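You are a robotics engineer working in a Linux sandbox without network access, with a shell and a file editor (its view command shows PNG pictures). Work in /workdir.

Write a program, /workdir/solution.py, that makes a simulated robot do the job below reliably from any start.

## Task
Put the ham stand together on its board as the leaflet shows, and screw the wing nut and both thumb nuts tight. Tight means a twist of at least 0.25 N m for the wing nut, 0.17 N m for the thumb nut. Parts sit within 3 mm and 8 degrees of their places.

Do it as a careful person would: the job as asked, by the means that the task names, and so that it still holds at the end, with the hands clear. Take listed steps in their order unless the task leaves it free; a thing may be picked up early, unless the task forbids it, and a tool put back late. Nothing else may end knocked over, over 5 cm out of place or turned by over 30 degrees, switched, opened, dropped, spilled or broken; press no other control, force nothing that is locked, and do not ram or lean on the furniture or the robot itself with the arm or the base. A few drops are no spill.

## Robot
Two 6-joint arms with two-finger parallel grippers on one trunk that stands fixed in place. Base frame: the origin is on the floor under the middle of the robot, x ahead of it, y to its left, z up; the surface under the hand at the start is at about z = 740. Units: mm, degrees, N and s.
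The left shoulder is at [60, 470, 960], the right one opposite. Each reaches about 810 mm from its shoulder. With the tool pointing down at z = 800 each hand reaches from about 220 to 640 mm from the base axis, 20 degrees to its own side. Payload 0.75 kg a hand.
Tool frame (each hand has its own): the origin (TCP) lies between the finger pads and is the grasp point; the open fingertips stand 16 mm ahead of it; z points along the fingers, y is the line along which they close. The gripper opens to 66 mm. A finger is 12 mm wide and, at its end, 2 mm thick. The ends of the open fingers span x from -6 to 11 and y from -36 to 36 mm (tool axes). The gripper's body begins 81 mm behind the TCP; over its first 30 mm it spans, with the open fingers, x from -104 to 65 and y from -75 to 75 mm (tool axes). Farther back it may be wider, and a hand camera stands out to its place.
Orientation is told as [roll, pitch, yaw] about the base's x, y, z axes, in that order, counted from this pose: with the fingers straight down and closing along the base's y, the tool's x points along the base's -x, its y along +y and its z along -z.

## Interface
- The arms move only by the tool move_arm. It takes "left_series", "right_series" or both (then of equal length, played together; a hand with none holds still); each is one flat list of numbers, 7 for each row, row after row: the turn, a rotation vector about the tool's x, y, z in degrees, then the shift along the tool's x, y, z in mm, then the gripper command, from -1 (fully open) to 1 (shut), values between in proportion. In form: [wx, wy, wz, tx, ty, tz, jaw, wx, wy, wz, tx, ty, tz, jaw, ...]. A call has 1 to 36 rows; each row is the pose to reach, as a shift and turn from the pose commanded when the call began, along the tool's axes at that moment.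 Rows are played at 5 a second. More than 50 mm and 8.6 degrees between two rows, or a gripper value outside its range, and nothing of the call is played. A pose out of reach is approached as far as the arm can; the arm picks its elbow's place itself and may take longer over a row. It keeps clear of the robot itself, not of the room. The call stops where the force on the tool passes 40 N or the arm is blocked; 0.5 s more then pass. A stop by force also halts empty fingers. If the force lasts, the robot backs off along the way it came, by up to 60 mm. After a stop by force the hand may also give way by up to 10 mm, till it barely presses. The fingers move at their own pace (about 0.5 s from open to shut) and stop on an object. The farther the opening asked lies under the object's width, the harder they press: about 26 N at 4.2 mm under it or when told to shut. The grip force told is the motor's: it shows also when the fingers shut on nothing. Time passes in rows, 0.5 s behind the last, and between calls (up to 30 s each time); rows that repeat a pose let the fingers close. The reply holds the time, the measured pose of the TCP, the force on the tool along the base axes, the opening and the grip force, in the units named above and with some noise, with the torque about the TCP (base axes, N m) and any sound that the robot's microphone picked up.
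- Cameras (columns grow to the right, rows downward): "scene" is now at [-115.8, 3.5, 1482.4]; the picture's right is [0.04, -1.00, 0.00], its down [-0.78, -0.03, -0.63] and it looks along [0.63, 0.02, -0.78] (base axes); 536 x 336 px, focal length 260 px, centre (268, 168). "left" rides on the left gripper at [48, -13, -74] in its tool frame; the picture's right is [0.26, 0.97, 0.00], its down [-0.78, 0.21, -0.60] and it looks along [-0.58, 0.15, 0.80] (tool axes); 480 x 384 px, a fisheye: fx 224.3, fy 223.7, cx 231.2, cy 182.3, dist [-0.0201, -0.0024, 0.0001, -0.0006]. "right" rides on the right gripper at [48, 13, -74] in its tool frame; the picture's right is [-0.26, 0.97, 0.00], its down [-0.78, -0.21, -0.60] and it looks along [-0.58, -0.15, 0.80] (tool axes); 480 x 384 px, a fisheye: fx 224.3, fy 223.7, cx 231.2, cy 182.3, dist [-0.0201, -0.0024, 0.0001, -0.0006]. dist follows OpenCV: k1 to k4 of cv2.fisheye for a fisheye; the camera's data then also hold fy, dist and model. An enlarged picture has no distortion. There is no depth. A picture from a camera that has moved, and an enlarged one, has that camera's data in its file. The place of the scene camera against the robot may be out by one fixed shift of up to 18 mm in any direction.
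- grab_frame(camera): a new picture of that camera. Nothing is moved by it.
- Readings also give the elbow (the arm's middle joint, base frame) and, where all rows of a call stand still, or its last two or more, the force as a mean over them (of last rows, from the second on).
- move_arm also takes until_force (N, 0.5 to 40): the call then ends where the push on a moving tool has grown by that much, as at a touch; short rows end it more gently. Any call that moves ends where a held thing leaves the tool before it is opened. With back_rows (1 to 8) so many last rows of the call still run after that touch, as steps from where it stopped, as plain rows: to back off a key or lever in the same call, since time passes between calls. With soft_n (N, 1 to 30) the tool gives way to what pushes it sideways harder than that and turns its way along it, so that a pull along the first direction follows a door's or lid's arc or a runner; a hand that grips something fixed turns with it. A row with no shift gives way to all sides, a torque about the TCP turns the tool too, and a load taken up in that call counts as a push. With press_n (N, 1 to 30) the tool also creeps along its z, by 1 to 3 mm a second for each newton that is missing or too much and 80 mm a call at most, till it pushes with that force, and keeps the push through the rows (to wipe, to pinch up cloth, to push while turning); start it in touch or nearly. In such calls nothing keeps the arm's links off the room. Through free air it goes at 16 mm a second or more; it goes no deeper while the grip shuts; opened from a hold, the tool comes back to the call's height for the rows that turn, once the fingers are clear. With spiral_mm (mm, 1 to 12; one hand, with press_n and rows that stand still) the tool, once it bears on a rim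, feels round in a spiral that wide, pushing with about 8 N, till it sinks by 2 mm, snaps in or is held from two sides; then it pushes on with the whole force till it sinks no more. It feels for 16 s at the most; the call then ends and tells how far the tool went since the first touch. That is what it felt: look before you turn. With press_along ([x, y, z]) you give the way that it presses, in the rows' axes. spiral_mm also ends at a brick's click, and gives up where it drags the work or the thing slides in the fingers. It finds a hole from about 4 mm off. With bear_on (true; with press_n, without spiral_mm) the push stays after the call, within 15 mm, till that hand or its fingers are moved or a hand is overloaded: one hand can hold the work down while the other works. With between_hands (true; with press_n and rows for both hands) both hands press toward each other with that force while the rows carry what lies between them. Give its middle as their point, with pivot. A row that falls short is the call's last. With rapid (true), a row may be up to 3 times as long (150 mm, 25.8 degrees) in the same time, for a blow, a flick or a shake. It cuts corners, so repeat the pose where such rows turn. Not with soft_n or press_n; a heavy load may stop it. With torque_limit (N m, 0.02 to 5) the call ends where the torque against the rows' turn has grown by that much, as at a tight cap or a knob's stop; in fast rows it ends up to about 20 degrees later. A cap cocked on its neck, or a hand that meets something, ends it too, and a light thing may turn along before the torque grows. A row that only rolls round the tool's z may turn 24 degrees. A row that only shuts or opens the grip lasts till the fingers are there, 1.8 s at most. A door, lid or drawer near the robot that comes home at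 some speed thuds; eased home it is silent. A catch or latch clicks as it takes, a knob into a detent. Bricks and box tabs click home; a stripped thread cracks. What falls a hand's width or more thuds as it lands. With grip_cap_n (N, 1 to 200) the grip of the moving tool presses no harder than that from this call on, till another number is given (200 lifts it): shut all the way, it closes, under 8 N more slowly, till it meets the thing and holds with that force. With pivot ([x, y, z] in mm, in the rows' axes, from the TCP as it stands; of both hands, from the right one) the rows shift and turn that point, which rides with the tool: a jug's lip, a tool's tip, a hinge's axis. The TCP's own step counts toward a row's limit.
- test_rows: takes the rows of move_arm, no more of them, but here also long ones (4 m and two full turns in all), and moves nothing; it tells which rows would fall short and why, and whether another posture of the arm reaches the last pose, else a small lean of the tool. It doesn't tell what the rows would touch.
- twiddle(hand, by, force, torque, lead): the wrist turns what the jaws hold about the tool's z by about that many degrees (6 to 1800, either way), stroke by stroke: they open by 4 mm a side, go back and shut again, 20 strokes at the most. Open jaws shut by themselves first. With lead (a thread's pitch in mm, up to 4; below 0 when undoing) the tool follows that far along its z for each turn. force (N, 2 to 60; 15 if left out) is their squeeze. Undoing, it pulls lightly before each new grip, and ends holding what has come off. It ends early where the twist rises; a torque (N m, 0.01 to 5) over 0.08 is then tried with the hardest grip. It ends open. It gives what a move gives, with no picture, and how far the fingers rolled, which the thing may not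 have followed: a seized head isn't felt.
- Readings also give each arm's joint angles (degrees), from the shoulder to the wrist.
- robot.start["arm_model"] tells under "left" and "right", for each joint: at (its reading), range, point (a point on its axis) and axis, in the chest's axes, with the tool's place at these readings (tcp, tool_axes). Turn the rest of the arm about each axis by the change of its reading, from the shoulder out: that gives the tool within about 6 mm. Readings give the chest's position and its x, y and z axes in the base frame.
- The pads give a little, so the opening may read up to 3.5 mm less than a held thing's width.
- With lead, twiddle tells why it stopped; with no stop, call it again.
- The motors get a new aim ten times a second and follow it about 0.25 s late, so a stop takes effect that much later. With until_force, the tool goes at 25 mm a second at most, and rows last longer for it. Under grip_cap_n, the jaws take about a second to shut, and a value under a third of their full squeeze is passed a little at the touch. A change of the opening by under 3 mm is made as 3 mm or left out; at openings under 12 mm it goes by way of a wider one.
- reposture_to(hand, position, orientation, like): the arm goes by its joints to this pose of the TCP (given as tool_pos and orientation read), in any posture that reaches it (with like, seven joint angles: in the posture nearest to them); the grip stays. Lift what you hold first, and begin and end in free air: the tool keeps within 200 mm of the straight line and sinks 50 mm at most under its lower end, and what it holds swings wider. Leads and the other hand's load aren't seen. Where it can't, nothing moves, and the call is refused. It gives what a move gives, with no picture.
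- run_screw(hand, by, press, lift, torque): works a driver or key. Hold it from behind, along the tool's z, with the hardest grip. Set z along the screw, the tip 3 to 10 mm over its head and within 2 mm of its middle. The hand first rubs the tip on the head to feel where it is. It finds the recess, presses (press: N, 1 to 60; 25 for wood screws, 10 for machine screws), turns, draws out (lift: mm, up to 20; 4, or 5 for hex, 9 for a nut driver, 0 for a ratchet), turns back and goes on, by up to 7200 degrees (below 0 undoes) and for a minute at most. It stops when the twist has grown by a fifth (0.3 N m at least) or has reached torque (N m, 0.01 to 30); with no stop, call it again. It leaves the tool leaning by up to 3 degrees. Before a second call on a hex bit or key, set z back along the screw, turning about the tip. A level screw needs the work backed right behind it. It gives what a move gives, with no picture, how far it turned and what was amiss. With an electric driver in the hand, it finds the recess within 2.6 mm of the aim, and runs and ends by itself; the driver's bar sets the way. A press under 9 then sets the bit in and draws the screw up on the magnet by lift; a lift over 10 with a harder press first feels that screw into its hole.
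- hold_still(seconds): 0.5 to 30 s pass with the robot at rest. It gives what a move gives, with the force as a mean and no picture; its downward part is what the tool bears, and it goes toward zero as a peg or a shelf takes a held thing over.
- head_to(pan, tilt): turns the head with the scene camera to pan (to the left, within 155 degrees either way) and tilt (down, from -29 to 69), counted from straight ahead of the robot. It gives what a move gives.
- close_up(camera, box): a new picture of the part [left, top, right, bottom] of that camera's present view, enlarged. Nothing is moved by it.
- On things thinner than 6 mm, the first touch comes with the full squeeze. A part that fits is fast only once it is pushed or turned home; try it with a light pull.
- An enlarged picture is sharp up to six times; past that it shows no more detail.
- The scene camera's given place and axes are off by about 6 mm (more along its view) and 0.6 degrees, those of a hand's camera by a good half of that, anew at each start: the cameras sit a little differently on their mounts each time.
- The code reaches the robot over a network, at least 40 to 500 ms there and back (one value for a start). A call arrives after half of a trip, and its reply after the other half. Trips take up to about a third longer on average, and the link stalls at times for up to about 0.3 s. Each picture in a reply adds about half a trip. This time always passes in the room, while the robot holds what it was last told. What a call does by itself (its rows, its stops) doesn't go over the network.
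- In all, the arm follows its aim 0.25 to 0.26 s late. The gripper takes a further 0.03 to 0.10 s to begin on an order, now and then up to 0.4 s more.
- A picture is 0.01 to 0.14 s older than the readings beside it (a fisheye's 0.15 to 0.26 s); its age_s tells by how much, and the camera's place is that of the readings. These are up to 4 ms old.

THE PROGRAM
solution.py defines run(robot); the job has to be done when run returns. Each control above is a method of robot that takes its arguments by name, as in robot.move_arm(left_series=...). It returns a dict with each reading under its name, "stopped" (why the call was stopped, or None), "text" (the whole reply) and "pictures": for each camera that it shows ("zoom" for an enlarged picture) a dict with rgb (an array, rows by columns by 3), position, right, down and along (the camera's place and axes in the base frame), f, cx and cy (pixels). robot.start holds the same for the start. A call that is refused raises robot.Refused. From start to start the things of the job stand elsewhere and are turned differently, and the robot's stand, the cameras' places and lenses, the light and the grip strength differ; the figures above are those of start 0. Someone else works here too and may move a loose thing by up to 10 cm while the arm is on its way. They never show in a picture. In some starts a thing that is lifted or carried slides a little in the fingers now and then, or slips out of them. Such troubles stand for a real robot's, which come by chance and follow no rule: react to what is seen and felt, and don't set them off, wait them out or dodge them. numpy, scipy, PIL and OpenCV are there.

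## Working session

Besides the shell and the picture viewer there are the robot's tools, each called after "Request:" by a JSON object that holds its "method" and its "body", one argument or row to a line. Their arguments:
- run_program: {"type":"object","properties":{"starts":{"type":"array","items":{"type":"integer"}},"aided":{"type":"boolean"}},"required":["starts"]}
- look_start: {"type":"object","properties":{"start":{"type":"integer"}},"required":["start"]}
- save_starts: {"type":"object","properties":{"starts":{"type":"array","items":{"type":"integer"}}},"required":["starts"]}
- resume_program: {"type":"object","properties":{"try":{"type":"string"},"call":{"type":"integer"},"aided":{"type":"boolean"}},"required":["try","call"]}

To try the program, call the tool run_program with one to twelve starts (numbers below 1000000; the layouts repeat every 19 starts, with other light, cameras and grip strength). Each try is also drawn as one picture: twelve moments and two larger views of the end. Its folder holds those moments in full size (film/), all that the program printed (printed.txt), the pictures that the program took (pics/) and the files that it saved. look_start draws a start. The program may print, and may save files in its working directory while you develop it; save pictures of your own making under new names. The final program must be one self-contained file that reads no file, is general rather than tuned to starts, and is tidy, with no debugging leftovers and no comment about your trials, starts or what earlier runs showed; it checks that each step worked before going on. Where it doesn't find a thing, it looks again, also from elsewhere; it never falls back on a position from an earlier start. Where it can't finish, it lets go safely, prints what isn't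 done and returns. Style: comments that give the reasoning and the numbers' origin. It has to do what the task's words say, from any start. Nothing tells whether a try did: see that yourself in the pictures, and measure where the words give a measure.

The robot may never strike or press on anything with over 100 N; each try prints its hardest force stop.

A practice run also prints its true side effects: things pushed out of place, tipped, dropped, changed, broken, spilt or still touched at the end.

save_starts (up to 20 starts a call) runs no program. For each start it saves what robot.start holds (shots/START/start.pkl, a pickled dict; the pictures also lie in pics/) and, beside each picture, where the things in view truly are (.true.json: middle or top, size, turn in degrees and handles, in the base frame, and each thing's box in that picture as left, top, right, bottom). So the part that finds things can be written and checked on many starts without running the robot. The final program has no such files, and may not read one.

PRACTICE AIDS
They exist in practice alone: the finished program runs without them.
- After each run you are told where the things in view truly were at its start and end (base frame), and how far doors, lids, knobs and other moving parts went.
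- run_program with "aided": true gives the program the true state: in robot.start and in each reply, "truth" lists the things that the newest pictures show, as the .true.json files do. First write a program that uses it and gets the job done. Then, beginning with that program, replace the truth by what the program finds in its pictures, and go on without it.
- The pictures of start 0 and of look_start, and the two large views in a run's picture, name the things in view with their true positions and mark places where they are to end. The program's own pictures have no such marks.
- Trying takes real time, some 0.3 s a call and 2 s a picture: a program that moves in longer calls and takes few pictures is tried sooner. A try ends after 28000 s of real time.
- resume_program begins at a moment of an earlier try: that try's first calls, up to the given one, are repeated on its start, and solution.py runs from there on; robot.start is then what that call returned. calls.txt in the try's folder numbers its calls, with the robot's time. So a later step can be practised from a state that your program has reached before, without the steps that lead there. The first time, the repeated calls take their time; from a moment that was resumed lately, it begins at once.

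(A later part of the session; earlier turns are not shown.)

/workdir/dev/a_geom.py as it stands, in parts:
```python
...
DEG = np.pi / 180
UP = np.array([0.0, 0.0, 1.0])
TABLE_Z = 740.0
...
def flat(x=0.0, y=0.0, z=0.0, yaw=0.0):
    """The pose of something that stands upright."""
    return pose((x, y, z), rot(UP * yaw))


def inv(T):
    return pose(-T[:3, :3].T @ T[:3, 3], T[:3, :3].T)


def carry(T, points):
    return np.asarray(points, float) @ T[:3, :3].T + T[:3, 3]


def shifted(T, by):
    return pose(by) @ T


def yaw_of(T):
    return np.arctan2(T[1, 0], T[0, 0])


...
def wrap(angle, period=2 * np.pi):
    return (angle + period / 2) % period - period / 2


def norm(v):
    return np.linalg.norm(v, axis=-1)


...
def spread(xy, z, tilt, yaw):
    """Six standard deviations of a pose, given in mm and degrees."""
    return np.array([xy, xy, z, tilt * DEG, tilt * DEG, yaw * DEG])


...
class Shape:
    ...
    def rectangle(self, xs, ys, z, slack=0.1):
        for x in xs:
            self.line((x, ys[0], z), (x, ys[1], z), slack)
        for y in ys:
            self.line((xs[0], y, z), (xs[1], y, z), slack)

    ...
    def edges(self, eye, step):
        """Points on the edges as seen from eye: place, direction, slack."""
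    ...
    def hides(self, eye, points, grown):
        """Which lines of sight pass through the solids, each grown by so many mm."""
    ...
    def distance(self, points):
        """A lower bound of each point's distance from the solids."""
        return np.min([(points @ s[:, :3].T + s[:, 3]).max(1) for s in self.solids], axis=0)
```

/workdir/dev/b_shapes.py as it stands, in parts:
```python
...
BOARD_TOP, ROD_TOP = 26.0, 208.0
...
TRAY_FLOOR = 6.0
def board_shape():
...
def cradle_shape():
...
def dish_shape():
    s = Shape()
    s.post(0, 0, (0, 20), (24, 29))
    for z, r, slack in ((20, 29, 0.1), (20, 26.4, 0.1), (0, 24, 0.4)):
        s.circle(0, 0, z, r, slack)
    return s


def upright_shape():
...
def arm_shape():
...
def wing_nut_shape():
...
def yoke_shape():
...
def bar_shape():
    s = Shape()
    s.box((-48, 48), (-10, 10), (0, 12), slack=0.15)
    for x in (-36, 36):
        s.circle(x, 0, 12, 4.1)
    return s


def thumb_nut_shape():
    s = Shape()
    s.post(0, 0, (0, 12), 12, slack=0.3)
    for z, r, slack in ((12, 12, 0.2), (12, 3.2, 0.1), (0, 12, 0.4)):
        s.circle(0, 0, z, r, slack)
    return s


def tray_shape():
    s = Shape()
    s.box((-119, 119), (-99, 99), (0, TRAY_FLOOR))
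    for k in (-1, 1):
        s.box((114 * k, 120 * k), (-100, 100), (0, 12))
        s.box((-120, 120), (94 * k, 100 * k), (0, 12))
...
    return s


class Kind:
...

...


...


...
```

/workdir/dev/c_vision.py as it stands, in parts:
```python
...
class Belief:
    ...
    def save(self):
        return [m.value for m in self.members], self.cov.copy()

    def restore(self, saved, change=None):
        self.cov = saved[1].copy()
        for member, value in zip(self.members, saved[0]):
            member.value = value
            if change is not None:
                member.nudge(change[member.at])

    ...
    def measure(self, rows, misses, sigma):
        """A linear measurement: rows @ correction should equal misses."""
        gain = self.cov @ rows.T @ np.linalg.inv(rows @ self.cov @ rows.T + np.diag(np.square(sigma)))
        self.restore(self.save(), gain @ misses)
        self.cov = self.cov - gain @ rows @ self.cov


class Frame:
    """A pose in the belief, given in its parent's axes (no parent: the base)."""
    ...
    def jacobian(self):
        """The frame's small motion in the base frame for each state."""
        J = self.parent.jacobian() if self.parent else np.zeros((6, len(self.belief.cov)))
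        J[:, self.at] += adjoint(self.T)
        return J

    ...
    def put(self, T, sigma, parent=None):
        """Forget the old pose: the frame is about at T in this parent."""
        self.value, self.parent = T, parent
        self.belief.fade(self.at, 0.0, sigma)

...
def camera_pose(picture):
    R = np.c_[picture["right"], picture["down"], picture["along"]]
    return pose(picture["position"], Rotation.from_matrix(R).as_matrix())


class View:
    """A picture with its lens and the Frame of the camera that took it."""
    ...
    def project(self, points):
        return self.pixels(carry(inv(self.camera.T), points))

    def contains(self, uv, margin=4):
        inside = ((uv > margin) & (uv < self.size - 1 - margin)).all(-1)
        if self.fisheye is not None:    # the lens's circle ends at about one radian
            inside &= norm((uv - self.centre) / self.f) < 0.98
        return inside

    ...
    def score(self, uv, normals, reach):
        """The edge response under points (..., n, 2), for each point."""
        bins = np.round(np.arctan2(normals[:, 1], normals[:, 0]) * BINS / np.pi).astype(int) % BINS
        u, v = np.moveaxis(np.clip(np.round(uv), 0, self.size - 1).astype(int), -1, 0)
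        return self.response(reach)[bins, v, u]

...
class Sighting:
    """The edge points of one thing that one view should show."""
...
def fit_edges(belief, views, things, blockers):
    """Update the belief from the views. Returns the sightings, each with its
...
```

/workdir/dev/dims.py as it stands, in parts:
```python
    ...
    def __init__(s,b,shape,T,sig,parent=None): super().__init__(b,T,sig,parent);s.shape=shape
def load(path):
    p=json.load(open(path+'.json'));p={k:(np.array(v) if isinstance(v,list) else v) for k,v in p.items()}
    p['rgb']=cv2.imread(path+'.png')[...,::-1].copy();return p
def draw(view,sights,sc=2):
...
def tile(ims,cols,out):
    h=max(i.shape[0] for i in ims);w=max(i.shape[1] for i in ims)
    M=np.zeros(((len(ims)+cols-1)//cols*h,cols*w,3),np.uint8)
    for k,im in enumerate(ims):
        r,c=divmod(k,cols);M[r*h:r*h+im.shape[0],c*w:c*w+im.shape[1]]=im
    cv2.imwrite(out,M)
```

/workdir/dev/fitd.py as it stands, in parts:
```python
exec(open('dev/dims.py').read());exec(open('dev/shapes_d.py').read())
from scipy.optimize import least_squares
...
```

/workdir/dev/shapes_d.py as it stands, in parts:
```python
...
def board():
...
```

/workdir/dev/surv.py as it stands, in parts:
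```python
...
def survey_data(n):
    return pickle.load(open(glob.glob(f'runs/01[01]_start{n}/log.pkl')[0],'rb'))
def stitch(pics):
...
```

View /tmp/m.png

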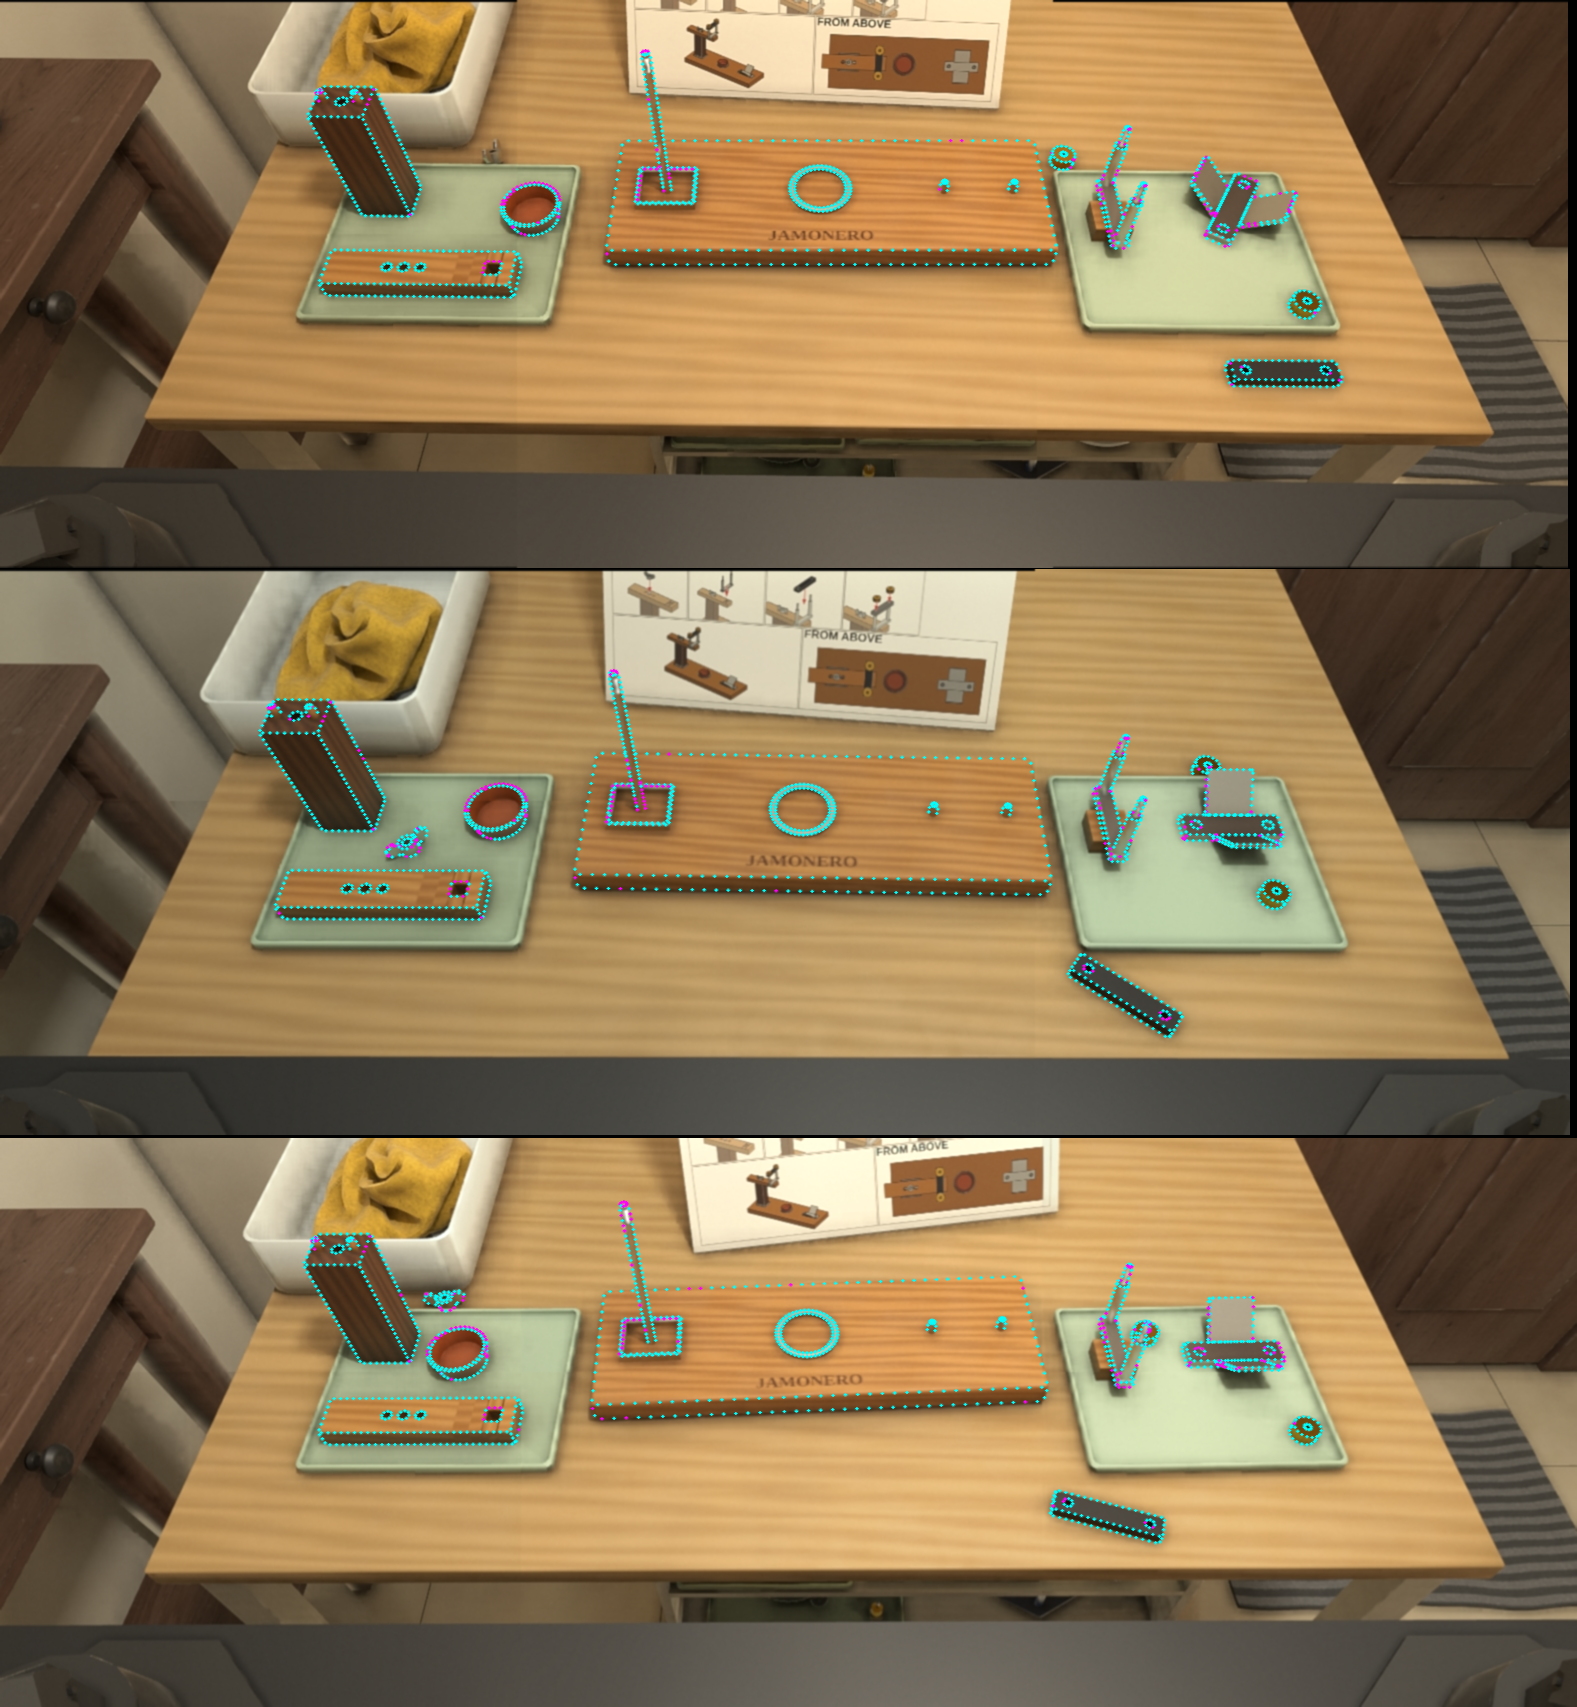

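```bash
cd /workdir; python3 - <<'E'
s=open('dev/b_shapes.py').read()
s=s.replace("PIN_Y = STUD_Y = None\n","")
s=s.replace("    s.rectangle((-119, 119), (-99, 99), 9, slack=1.5)\n","    s.rectangle((-118, 118), (-98, 98), 12, slack=1.5)\n")
s+='''

class Kind:
    """What a part looks like. period: the turn after which it looks the same.
    tint: its colour at the probes against the table's, see View.tints."""

    def __init__(self, name, shape, period, probes, tint, tint_spread=(0.35, 0.07, 0.09)):
        self.name, self.shape, self.period = name, shape, period * DEG
        self.probes, self.tint, self.tint_spread = np.array(probes, float), tint, tint_spread
        corners = np.vstack(shape.corners)
        self.radius, self.height = norm(corners[:, :2]).max(), corners[:, 2].max()


def ring_of(r, z):
    return [(r * np.cos(a), r * np.sin(a), z) for a in np.arange(6) * np.pi / 3]


METAL = (0.45, 0.09, 0.1)   # bare metal mirrors its surroundings, so its tint varies more
TRAY = Kind("tray", tray_shape(), 180, list(itertools.product((-105, 0, 105), (-85, 85), [6])), (0.1, -0.29, -0.2))
BOARD = Kind("board", board_shape(), 360, list(itertools.product((-205, -80, 70, 205), (-60, 60), [26])),
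             (-0.22, 0.15, 0.16))
CRADLE = Kind("cradle", cradle_shape(), 180, [(-20, 0, 10), (0, 0, 10), (20, 0, 10), (0, 30, 26), (0, -30, 26)],
              (-0.5, -0.08, -0.24), METAL)
DISH = Kind("dish", dish_shape(), 0, ring_of(15, 20), (-0.66, 0.41, 0.08))
UPRIGHT = Kind("upright", upright_shape(), 180, [(0, 0, z) for z in (20, 50, 80, 110)], (-1.2, 0.14, 0.05))
ARM = Kind("arm", arm_shape(), 360, list(itertools.product((-75, -20, 45), (-12, 12), [20])), (-0.34, 0.16, 0.19))
WING_NUT = Kind("wing nut", wing_nut_shape(), 180, ring_of(6.4, 12), (-0.3, -0.16, -0.23), METAL)
YOKE = Kind("yoke", yoke_shape(), 180, list(itertools.product([0], (-36, 36), (40, 65))), (-0.19, -0.18, -0.14), METAL)
BAR = Kind("clamp bar", bar_shape(), 180, [(x, 0, 12) for x in (-24, -8, 8, 24)], (-0.85, -0.16, -0.32))
THUMB_NUT = Kind("thumb nut", thumb_nut_shape(), 0, ring_of(7.5, 12), (-0.88, 0.15, 0.92), (0.55, 0.12, 0.3))
HOLDER = flat(-75, 25, 8)   # where the yoke's foot stands on its tray
'''
open('dev/b_shapes.py','w').write(s)
E
cat > dev/d_table.py <<'E'


# ---------------------------------------------------------------------------
# The things on the table, and finding them
# ---------------------------------------------------------------------------
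TABLE_AREA = (190, 650), (-660, 700)    # x and y: what the two hands can reach of it


class Thing(Frame):
    veil = -0.25    # its solids hide just what they cover

    def __init__(self, belief, kind):
        super().__init__(belief, flat(), np.zeros(6))
        self.kind, self.shape, self.name = kind, kind.shape, kind.name
        self.found = False

    @property
    def middle(self):
        return carry(self.T, UP * min(self.kind.height, 60) / 2)


def stitch(whole, tiles):
    """One large picture from enlarged ones, each brought to the exposure of the whole view."""
    def mapping(p, f, cx, cy):
        k = f / p["f"]
        return np.array([[k, 0, cx - 0.5 - k * (p["cx"] - 0.5)], [0, k, cy - 0.5 - k * (p["cy"] - 0.5)]])

    f = min(p["f"] for p in tiles)
    first = np.min([-np.array([p["cx"], p["cy"]]) * f / p["f"] for p in tiles], axis=0)
    last = np.max([(p["rgb"].shape[1::-1] - np.array([p["cx"], p["cy"]])) * f / p["f"] for p in tiles], axis=0)
    size = (last - first).astype(int)
    rgb = np.zeros((size[1], size[0], 3), np.float32)
    for p in tiles:
        same = cv2.warpAffine(whole["rgb"], mapping(whole, p["f"], p["cx"], p["cy"]), p["rgb"].shape[1::-1],
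                              borderMode=cv2.BORDER_REPLICATE)
        matched = (p["rgb"] * same.mean((0, 1)) / p["rgb"].mean((0, 1))).astype(np.float32)
        cv2.warpAffine(matched, mapping(p, f, *-first), tuple(size), rgb, cv2.INTER_LINEAR, cv2.BORDER_TRANSPARENT)
    return dict(tiles[0], rgb=rgb, f=f, cx=-first[0], cy=-first[1])


def table_grid(step):
    (x0, x1), (y0, y1) = TABLE_AREA
    x, y = np.mgrid[x0:x1:step, y0:y1:step]
    return np.dstack([x, y, np.full(x.shape, TABLE_Z)])


class Table:
    def __init__(self, belief):
        self.belief = belief
        self.trays = [Thing(belief, TRAY), Thing(belief, TRAY)]
        self.board, self.upright, self.arm, self.dish, self.cradle, self.yoke, self.bar, self.wing_nut, *self.nuts = (
            Thing(belief, kind)
            for kind in (BOARD, UPRIGHT, ARM, DISH, CRADLE, YOKE, BAR, WING_NUT, THUMB_NUT, THUMB_NUT))
        # Large things first: what they cover and hide is then known for the small ones.
        self.things = [m for m in belief.members if isinstance(m, Thing)]

    @property
    def known(self):
        return [t for t in self.things if t.found]

    def ground(self, points):
        """The height of what there is to stand on at these places."""
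        z = np.full(len(points), TABLE_Z)
        for thing, half, top in [(t, (116, 96), TRAY_FLOOR) for t in self.trays] + [(self.board, (220, 75), BOARD_TOP)]:
            if thing.found:
                z[(abs(carry(inv(thing.T), points)[:, :2]) < half).all(1)] = TABLE_Z + top
        return z

    def tints(self, view):
        """Brightness, redness and yellowness of each pixel against the table's, as
        logarithms. Light and colour cast cancel out of them."""
        points = table_grid(12).reshape(-1, 3)
        uv = view.project(points[self.ground(points) == TABLE_Z])
        samples = view.colour(uv[view.contains(uv)]) + 5
        wood = samples[samples[:, 0] / samples[:, 2] > 1.4]     # the trays and the floor are greyer
        wood = wood if len(wood) > 20 else samples
        ratio = np.log((view.rgb + 5) / np.median(wood[wood[:, 0] >= np.median(wood[:, 0]) * 0.7], axis=0))
        return np.dstack([ratio.mean(2), ratio[..., 0] - ratio[..., 1], ratio[..., 1] - ratio[..., 2]])

    @staticmethod
    def covered(view, things):
        """The pixels that these things cover."""
        mask = np.zeros(view.size[::-1], np.uint8)
        for thing in things:
            for corners in thing.shape.corners:
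                uv = view.project(carry(thing.T, corners))
                cv2.fillConvexPoly(mask, cv2.convexHull(np.clip(uv, -2000, 4000).round().astype(np.int32)), 1)
        return mask > 0

    def candidates(self, view, thing, likeness, count=5):
        """Standing poses at which both the colour and the outline of the thing show."""
        kind = thing.kind
        step = np.clip(kind.radius / 10, 3.0, 12.0)
        places = table_grid(step).reshape(-1, 3)
        places[:, 2] = self.ground(places) + (HOLDER[2, 3] - TRAY_FLOOR) * (kind is YOKE)
        places = places[view.contains(view.project(places))]
        for other in self.known:
            places = places[other.shape.distance(carry(inv(other.T), places + 7 * UP)) > 0]
        eye, results = view.camera.T[:3, 3], []
        for yaw in np.arange(0, kind.period + 1e-6, step / kind.radius):
            turn = flat(yaw=yaw)
            colour = sample(likeness, view.project(places[:, None] + carry(turn, kind.probes))).mean(1)
            likely = np.argsort(-colour)[:1500]
            likely = likely[colour[likely] > 0.3]
            bands = places[likely, 1] // 250    # within a band the same edges face the camera
            for band in np.unique(bands):
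                some = likely[bands == band]
                T = shifted(turn, places[some[0]])
                own_eye = carry(inv(T), eye)
                points, tangents, _ = kind.shape.edges(own_eye, kind.radius / 8)
                shown = ~kind.shape.hides(own_eye, points, -0.25)
                points, tangents = carry(turn, points[shown]), carry(turn, tangents[shown])
                along = view.project(T[:3, 3] + points + tangents) - view.project(T[:3, 3] + points)
                reach = int(np.clip(0.6 * step * np.median(norm(along)), 2, 10))
                outline = view.score(view.project(places[some, None] + points), along[:, ::-1] * (1, -1), reach)
                merit = outline.mean(1) * (0.5 + colour[some])
                results += [(merit[k], *places[some[k]], yaw) for k in np.argsort(-merit)[:12]]
        chosen = []
        for _, x, y, z, yaw in sorted(results, reverse=True):
            if len(chosen) < count and all(
                    norm(T[:2, 3] - (x, y)) > 3 * step or abs(wrap(yaw - yaw_of(T))) * kind.radius > 4 * step
                    for T in chosen):
                chosen.append(flat(x, y, z, yaw))
        return chosen, step

    def suppose(self, view, thing, T, step):
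        """Let the thing be where the view shows the pose T, give or take a step."""
        near_rim = any(t.found and t.shape.distance(carry(inv(t.T), [T[:3, 3] + 3 * UP]))[0] < thing.kind.radius
                       and not (abs(carry(inv(t.T), T[:3, 3])[:2]) < (100, 80)).all() for t in self.trays)
        askew = near_rim and thing.kind.radius < 50     # a small thing may lean on a tray's rim
        tilt = 8.0 if askew else 0.2
        thing.put(T, spread(40, 2.0 if askew else 0.4, tilt, step / thing.kind.radius / DEG * bool(thing.kind.period)))
        across = np.linalg.svd([T[:3, 3] - view.camera.T[:3, 3]])[2][1:]
        twist = thing.jacobian() - view.camera.jacobian()
        self.belief.measure(np.c_[across, np.cross(T[:3, 3], across)] @ twist, np.zeros(2), [0.7 * step] * 2)

    def find(self, view, thing, tints, blockers=()):
        """Search the whole view for a thing; True if it shows there."""
        thing.found, kind = False, thing.kind
        others = self.known + list(blockers)
        likeness = np.exp(-0.5 * (((tints - kind.tint) / kind.tint_spread) ** 2).sum(2)).astype(np.float32)
        standing = [t for t in others if t not in self.trays and t is not self.board]
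        likeness[self.covered(view, standing)] = 0.25
        poses, step = self.candidates(view, thing, likeness)
        before, best = self.belief.save(), (0.0, None)
        for T in poses:
            self.suppose(view, thing, T, step)
            for seen in fit_edges(self.belief, [view], [thing], others + [thing]):
                colour = sample(likeness, view.project(carry(thing.T, kind.probes))).mean()
                shown = len(seen.points) / len(Sighting(view, thing, [thing]).points)
                quality = seen.support * min(1.0, 0.6 + 0.8 * colour) * min(1.0, 0.6 + 0.6 * shown)
                best = max(best, (quality, self.belief.save()), key=lambda b: b[0])
                DEBUG.append((thing.name, round(quality, 2), round(seen.support, 2), round(float(colour), 2), round(shown, 2), thing.T[:3, 3].round()))
            self.belief.restore(before)
        if best[0] > 0.55:
            self.belief.restore(best[1])
            thing.found = True
        return thing.found


def sample(image, uv):
    u, v = np.moveaxis(np.clip(np.round(uv), 0, np.array(image.shape[1::-1]) - 1).astype(int), -1, 0)
    return image[v, u]
E
cat > dev/t8.py <<'E'
import json,pickle,sys,glob,time
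for m in 'a_geom b_shapes c_vision d_table'.split(): exec(open(f'dev/{m}.py').read())
np.set_printoptions(precision=2,suppress=True,linewidth=160)
def survey_data(n): return pickle.load(open(glob.glob(f'runs/01[01]_start{n}/log.pkl')[0],'rb'))
truths={}
for n in range(19):
    for f in glob.glob(f'shots/{n}/**/*.true.json',recursive=True):
        for t in json.load(open(f)): truths.setdefault(n,[]).append(t)
for n in map(int,sys.argv[1:]):
    pics,truth,*_=survey_data(n+19);DEBUG=[]
    b=Belief();P=stitch(pics[0],pics[1:]);cam=Frame(b,camera_pose(P),spread(12,12,.6,.6));v=View(P,cam);tb=Table(b);t0=time.time();out=[]
    tints=tb.tints(v)
    for th in tb.things:
        DEBUG.clear();ok=tb.find(v,th,tints)
        c=[t for t in truth+truths[n] if t['name'].endswith(th.name)]
        t=min(c,key=lambda t:norm(np.array(t['centre'][:2])-th.T[:2,3]))
        e=th.T[:2,3]-t['centre'][:2];dy=np.degrees(wrap(yaw_of(th.T)-t['yaw']*DEG,th.kind.period)) if th.kind.period else 0
        wrong=[d[1] for d in DEBUG if norm(d[5][:2]-th.T[:2,3])>12]
        out.append(f"{th.name[:5]}:{max([d[1] for d in DEBUG]+[0]):.2f}/{max(wrong+[0]):.2f}"+('' if ok and norm(e)<12 and abs(dy)<5 else f'!!{e}{dy:.0f}'))
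    print(n,f'{time.time()-t0:.0f}s',*out,flush=True)
E
export OMP_NUM_THREADS=1 OPENBLAS_NUM_THREADS=1; python3 dev/t8.py 0 1 2 3 4 5 6 7 8 > /tmp/a.txt 2>&1 & python3 dev/t8.py 9 10 11 12 13 14 15 16 17 18 >/tmp/b.txt 2>&1; wait; cat /tmp/a.txt /tmp/b.txt
```

```text
Traceback (most recent call last):
  File "/workdir/dev/t8.py", line 15, in <module>
    c=[t for t in truth+truths[n] if t['name'].endswith(th.name)]
                                     ~^^^^^^^^
TypeError: string indices must be integers, not 'str'
Traceback (most recent call last):
  File "/workdir/dev/t8.py", line 15, in <module>
    c=[t for t in truth+truths[n] if t['name'].endswith(th.name)]
                                     ~^^^^^^^^
TypeError: string indices must be integers, not 'str'
```

```bash
cd /workdir; ls shots/0 shots/0/pics; head -c 500 shots/0/pics/000_scene.true.json
```

```text
shots/0:
pics
start.pkl

shots/0/pics:
000_left.json
000_left.png
000_left.true.json
000_right.json
000_right.png
000_right.true.json
000_scene.json
000_scene.png
000_scene.true.json
{"time_s": 0.0, "things": [{"name": "ham stand board", "centre": [524.0, -22.0, 844.0], "size": [440.0, 150.0, 208.0], "yaw": -89.0, "tilt": 0, "foot_top_z": [740.0, 948.0], "box": [220, 142, 345, 180]}, {"name": "hip cradle", "centre": [501.0, -389.0, 765.0], "size": [94.0, 94.0, 39.0], "yaw": -91.0, "tilt": 0, "foot_top_z": [746.0, 784.0], "box": [370, 154, 396, 174]}, {"name": "drip dish", "centre": [522.0, 312.0, 756.0], "size": [58.0, 58.0, 20.0], "yaw": 92.0, "tilt": 0, "foot_top_z": [746.
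```

```bash
cd /workdir; sed -i "s/for t in json.load(open(f)):/for t in json.load(open(f))['things']:/" dev/t8.py; export OMP_NUM_THREADS=1 OPENBLAS_NUM_THREADS=1; python3 dev/t8.py 0 1 2 3 4 5 6 7 8 > /tmp/a.txt 2>&1 & python3 dev/t8.py 9 10 11 12 13 14 15 16 17 18 >/tmp/b.txt 2>&1; wait; cat /tmp/a.txt /tmp/b.txt
```

```text
0 12s tray:0.93/0.90!![-13.5    2.69]0 tray:0.95/0.90!![-14.48   5.67]0 board:0.91/0.59 uprig:0.93/0.00 arm:0.96/0.75 dish:0.79/0.00 cradl:0.84/0.29 yoke:0.84/0.55 clamp:0.97/0.47 wing :0.48/0.48!![-489. -383.]66 thumb:0.99/0.81 thumb:0.81/0.00
1 11s tray:0.98/0.92 tray:0.99/0.90!![-10.77   9.64]0 board:0.91/0.59 uprig:0.92/0.48 arm:0.94/0.74 dish:0.69/0.00 cradl:0.79/0.36 yoke:0.71/0.43 clamp:0.81/0.44 wing :0.50/0.50!![-418. -455.]-90 thumb:0.89/0.84 thumb:0.84/0.38
2 11s tray:0.95/0.94 tray:0.96/0.92 board:0.92/0.58!![ 9.3  -8.33]-1 uprig:0.91/0.51!![18.93 -5.82]-1 arm:0.95/0.40!![17.02 -7.88]-0 dish:0.71/0.33!![15.69 -8.68]0 cradl:0.77/0.31 yoke:0.78/0.51 clamp:0.91/0.35 wing :0.49/0.49!![-582. -337.]6 thumb:0.98/0.89 thumb:0.88/0.00
3 10s tray:0.94/0.93 tray:0.94/0.93 board:0.89/0.54 uprig:0.79/0.00 arm:0.94/0.73 dish:0.65/0.00 cradl:0.80/0.32 yoke:0.82/0.47 clamp:0.89/0.42 wing :0.46/0.46!![-433. -358.]64 thumb:0.96/0.82 thumb:0.82/0.00
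4 11s tray:0.98/0.93!![-10.4    8.05]-0 tray:1.00/0.92!![-13.55   8.8 ]0 board:0.91/0.57 uprig:0.92/0.44 arm:0.96/0.50 dish:0.76/0.00 cradl:0.85/0.32 yoke:0.75/0.46 clamp:0.82/0.46 wing :0.81/0.00 thumb:0.94/0.88 thumb:0.88/0.36
5 10s tray:0.97/0.92!![-18.11  -3.46]0 tray:1.00/0.92!![-21.29  -0.61]0 board:0.91/0.57!![-12.78  -6.43]-0 uprig:0.91/0.57 arm:0.94/0.70 dish:0.73/0.00 cradl:0.77/0.40!![-16.25  -5.13]0 yoke:0.74/0.49!![-16.27  -4.25]-0 clamp:0.93/0.47!![-14.06  -3.96]-1 wing :0.54/0.54!![-382. -366.]10 thumb:1.00/0.85!![-15.95  -4.82]0 thumb:0.85/0.00!![-15.13  -3.62]0
6 11s tray:0.96/0.93 tray:0.94/0.92 board:0.91/0.48 uprig:0.93/0.77 arm:0.94/0.46 dish:0.71/0.00 cradl:0.82/0.22 yoke:0.69/0.36 clamp:0.95/0.44 wing :0.52/0.52!![-385. -473.]-18 thumb:0.82/0.74 thumb:0.75/0.44
7 10s tray:0.96/0.86 tray:0.98/0.95 board:0.90/0.48 uprig:0.92/0.59 arm:0.94/0.66 dish:0.73/0.29 cradl:0.75/0.35 yoke:0.78/0.44 clamp:0.81/0.46 wing :0.37/0.37!![-525. -334.]5 thumb:0.97/0.82 thumb:0.82/0.00
8 10s tray:0.94/0.88 tray:0.94/0.86 board:0.89/0.56 uprig:0.90/0.00 arm:0.94/0.54 dish:0.78/0.00 cradl:0.83/0.43 yoke:0.73/0.45 clamp:0.93/0.40 wing :0.92/0.38 thumb:0.86/0.84 thumb:0.84/0.00
9 11s tray:0.95/0.94!![10.08 10.6 ]0 tray:0.95/0.94!![ 6.33 12.28]0 board:0.88/0.53!![11.38  6.65]0 uprig:0.91/0.43!![12.49 10.71]0 arm:0.94/0.70!![10.12  7.23]1 dish:0.69/0.00!![11.3  8.1]0 cradl:0.80/0.30!![11.97  9.1 ]0 yoke:0.74/0.50!![11.46  7.19]0 clamp:0.82/0.34!![12.46  8.37]1 wing :0.48/0.48!![-518. -355.]-90 thumb:0.97/0.90!![13.21  7.5 ]0 thumb:0.90/0.00!![12.07  6.42]0
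10 11s tray:0.95/0.92!![-9.02 10.57]-0 tray:0.95/0.89!![-12.84  12.8 ]-0 board:0.88/0.54 uprig:0.90/0.56 arm:0.92/0.73 dish:0.65/0.00 cradl:0.86/0.35!![-10.6    8.93]-0 yoke:0.79/0.48!![-10.08   7.25]-1 clamp:0.90/0.39 wing :0.73/0.00 thumb:0.98/0.89!![-11.02   7.89]0 thumb:0.89/0.34!![-10.76   6.77]0
11 11s tray:0.93/0.93!![-18.41  -3.74]-1 tray:0.93/0.92!![-20.39  -0.6 ]-1 board:0.91/0.58 uprig:0.92/0.60 arm:0.95/0.68 dish:0.73/0.00 cradl:0.81/0.38!![-13.97  -5.3 ]-0 yoke:0.80/0.44!![-12.54  -5.09]-1 clamp:0.79/0.42!![-12.28  -4.33]-0 wing :0.49/0.49!![-410. -424.]88 thumb:0.96/0.75!![-13.5  -4. ]0 thumb:0.75/0.44
12 10s tray:0.98/0.95 tray:1.00/0.94 board:0.91/0.56 uprig:0.84/0.00 arm:0.95/0.69 dish:0.76/0.00 cradl:0.79/0.18 yoke:0.73/0.41 clamp:0.91/0.38 wing :0.45/0.45!![-482. -417.]26 thumb:0.87/0.85 thumb:0.85/0.29
13 10s tray:0.99/0.92!![-12.79   0.99]-0 tray:0.97/0.92!![-16.09   3.67]-0 board:0.92/0.57 uprig:0.91/0.43 arm:0.94/0.42 dish:0.69/0.13 cradl:0.81/0.33!![-13.88  -6.15]-1 yoke:0.79/0.48!![-12.14  -7.56]-1 clamp:0.82/0.52 wing :0.53/0.53!![-446. -291.]-15 thumb:0.93/0.85 thumb:0.85/0.41
14 9s tray:0.99/0.96!![ 3.26 18.97]1 tray:1.00/0.92!![ 3.78 30.72]1 board:0.92/0.53!![ 6.02 17.64]0 uprig:0.95/0.61!![ 4.25 19.48]0 arm:0.94/0.67!![ 2.68 16.64]1 dish:0.64/0.00!![ 3.79 17.82]0 cradl:0.79/0.40!![ 6.95 22.56]1 yoke:0.76/0.46!![ 7.37 19.75]1 clamp:0.83/0.41!![ 8.48 17.86]1 wing :0.54/0.54!![-468. -305.]-90 thumb:0.96/0.95!![ 9.97 18.92]0 thumb:0.95/0.42!![ 9.51 20.02]0
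15 11s tray:0.96/0.85!![-6.1  11.02]0 tray:0.95/0.90!![-10.13  12.87]0 board:0.87/0.51 uprig:0.93/0.58!![ 4.32 14.2 ]-0 arm:0.94/0.74 dish:0.76/0.00!![ 2.29 12.02]0 cradl:0.78/0.40!![-0.77 13.15]-1 yoke:0.76/0.50!![-1.79 11.91]-0 clamp:0.92/0.45 wing :0.53/0.53!![-493. -409.]34 thumb:0.90/0.89 thumb:0.89/0.00
16 10s tray:0.93/0.91 tray:0.95/0.95 board:0.88/0.55 uprig:0.92/0.59 arm:0.94/0.73 dish:0.71/0.00 cradl:0.77/0.68 yoke:0.74/0.42 clamp:0.91/0.52 wing :0.41/0.41!![-583. -388.]84 thumb:0.95/0.75 thumb:0.75/0.00
17 10s tray:0.96/0.94!![-15.92   2.29]-1 tray:0.98/0.95!![-18.17   5.62]-0 board:0.91/0.56 uprig:0.92/0.47 arm:0.96/0.44 dish:0.65/0.08 cradl:0.85/0.37!![-14.     0.51]-0 yoke:0.82/0.32!![-14.16  -0.77]-0 clamp:0.94/0.49!![-12.75  -0.67]-0 wing :0.41/0.41!![-431. -298.]-87 thumb:1.00/0.89!![-14.7   -1.08]0 thumb:0.89/0.40!![-14.07  -2.32]0
18 10s tray:0.96/0.88 tray:0.93/0.92 board:0.91/0.56 uprig:0.94/0.00 arm:0.94/0.30 dish:0.74/0.00 cradl:0.82/0.29 yoke:0.78/0.48 clamp:0.83/0.47 wing :0.48/0.48!![-454. -415.]77 thumb:0.89/0.86 thumb:0.86/0.31
```

```bash
cd /workdir; cat > /tmp/t.py <<'E'
import json,pickle,sys,glob,time
for m in 'a_geom b_shapes c_vision d_table'.split(): exec(open(f'dev/{m}.py').read())
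exec(open('dev/dims.py').read().split('def load')[1].join(['def load','']))
np.set_printoptions(precision=2,suppress=True,linewidth=160)
def survey_data(n): return pickle.load(open(glob.glob(f'runs/01[01]_start{n}/log.pkl')[0],'rb'))
W={0:(489,383,114),1:(418,455,-90),2:(582,337,174),3:(433,358,116),5:(382,366,-10),7:(525,334,-5),12:(482,417,-26),16:(583,388,-84),17:(431,298,-93),18:(454,415,103)}
ims=[];ims2=[]
for n,(x,y,yaw) in W.items():
    pics,truth,*_=survey_data(n+19);DEBUG=[]
    b=Belief();P=stitch(pics[0],pics[1:]);cam=Frame(b,camera_pose(P),spread(12,12,.6,.6));v=View(P,cam);tb=Table(b)
    t=[t for t in truth if 'board' in t['name']][0];tb.board.put(flat(*t['centre'][:2],740,t['yaw']*DEG),spread(.5,.2,.1,.4));fit_edges(b,[v],[tb.board],[tb.board])
    w=tb.wing_nut;w.put(flat(x,y,746 if n not in(2,12,16) else 743,yaw*DEG),spread(1.5,.5,.2,1))
    S=fit_edges(b,[v],[w],[w]);u=v.project(w.middle).astype(int);tn=tb.tints(v)
    print(n,S[0].support,len(S[0].points),sample(tn,v.project(carry(w.T,w.kind.probes))).mean(0))
    im=draw(v,S,5)[u[1]*5-140:u[1]*5+140,u[0]*5-150:u[0]*5+150];ims.append(im)
    ims2.append(cv2.resize(P['rgb'][u[1]-28:u[1]+28,u[0]-30:u[0]+30,::-1].clip(0,255).astype(np.uint8),None,fx=5,fy=5,interpolation=cv2.INTER_CUBIC))
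tile(ims[:5]+ims2[:5]+ims[5:]+ims2[5:],5,'/tmp/m.png')
E
python3 /tmp/t.py
```

```text
0 0.7742556100198832 44 [-0.07 -0.2  -0.26]
1 0.6993949176513471 51 [-0.03 -0.21 -0.28]
2 0.5347278317287623 42 [-0.3  -0.09 -0.15]
3 0.7106487223643057 53 [-0.69 -0.17 -0.24]
5 0.7455099512123569 54 [-0.06 -0.2  -0.26]
7 0.6637155053092252 42 [-0.12 -0.2  -0.27]
12 0.4302248289988748 43 [-0.26 -0.17 -0.19]
16 0.8202451132919856 45 [-0.25 -0.19 -0.29]
17 0.7904104279796752 54 [-0.09 -0.2  -0.28]
18 0.7611251714881503 43 [-0.04 -0.2  -0.27]
```

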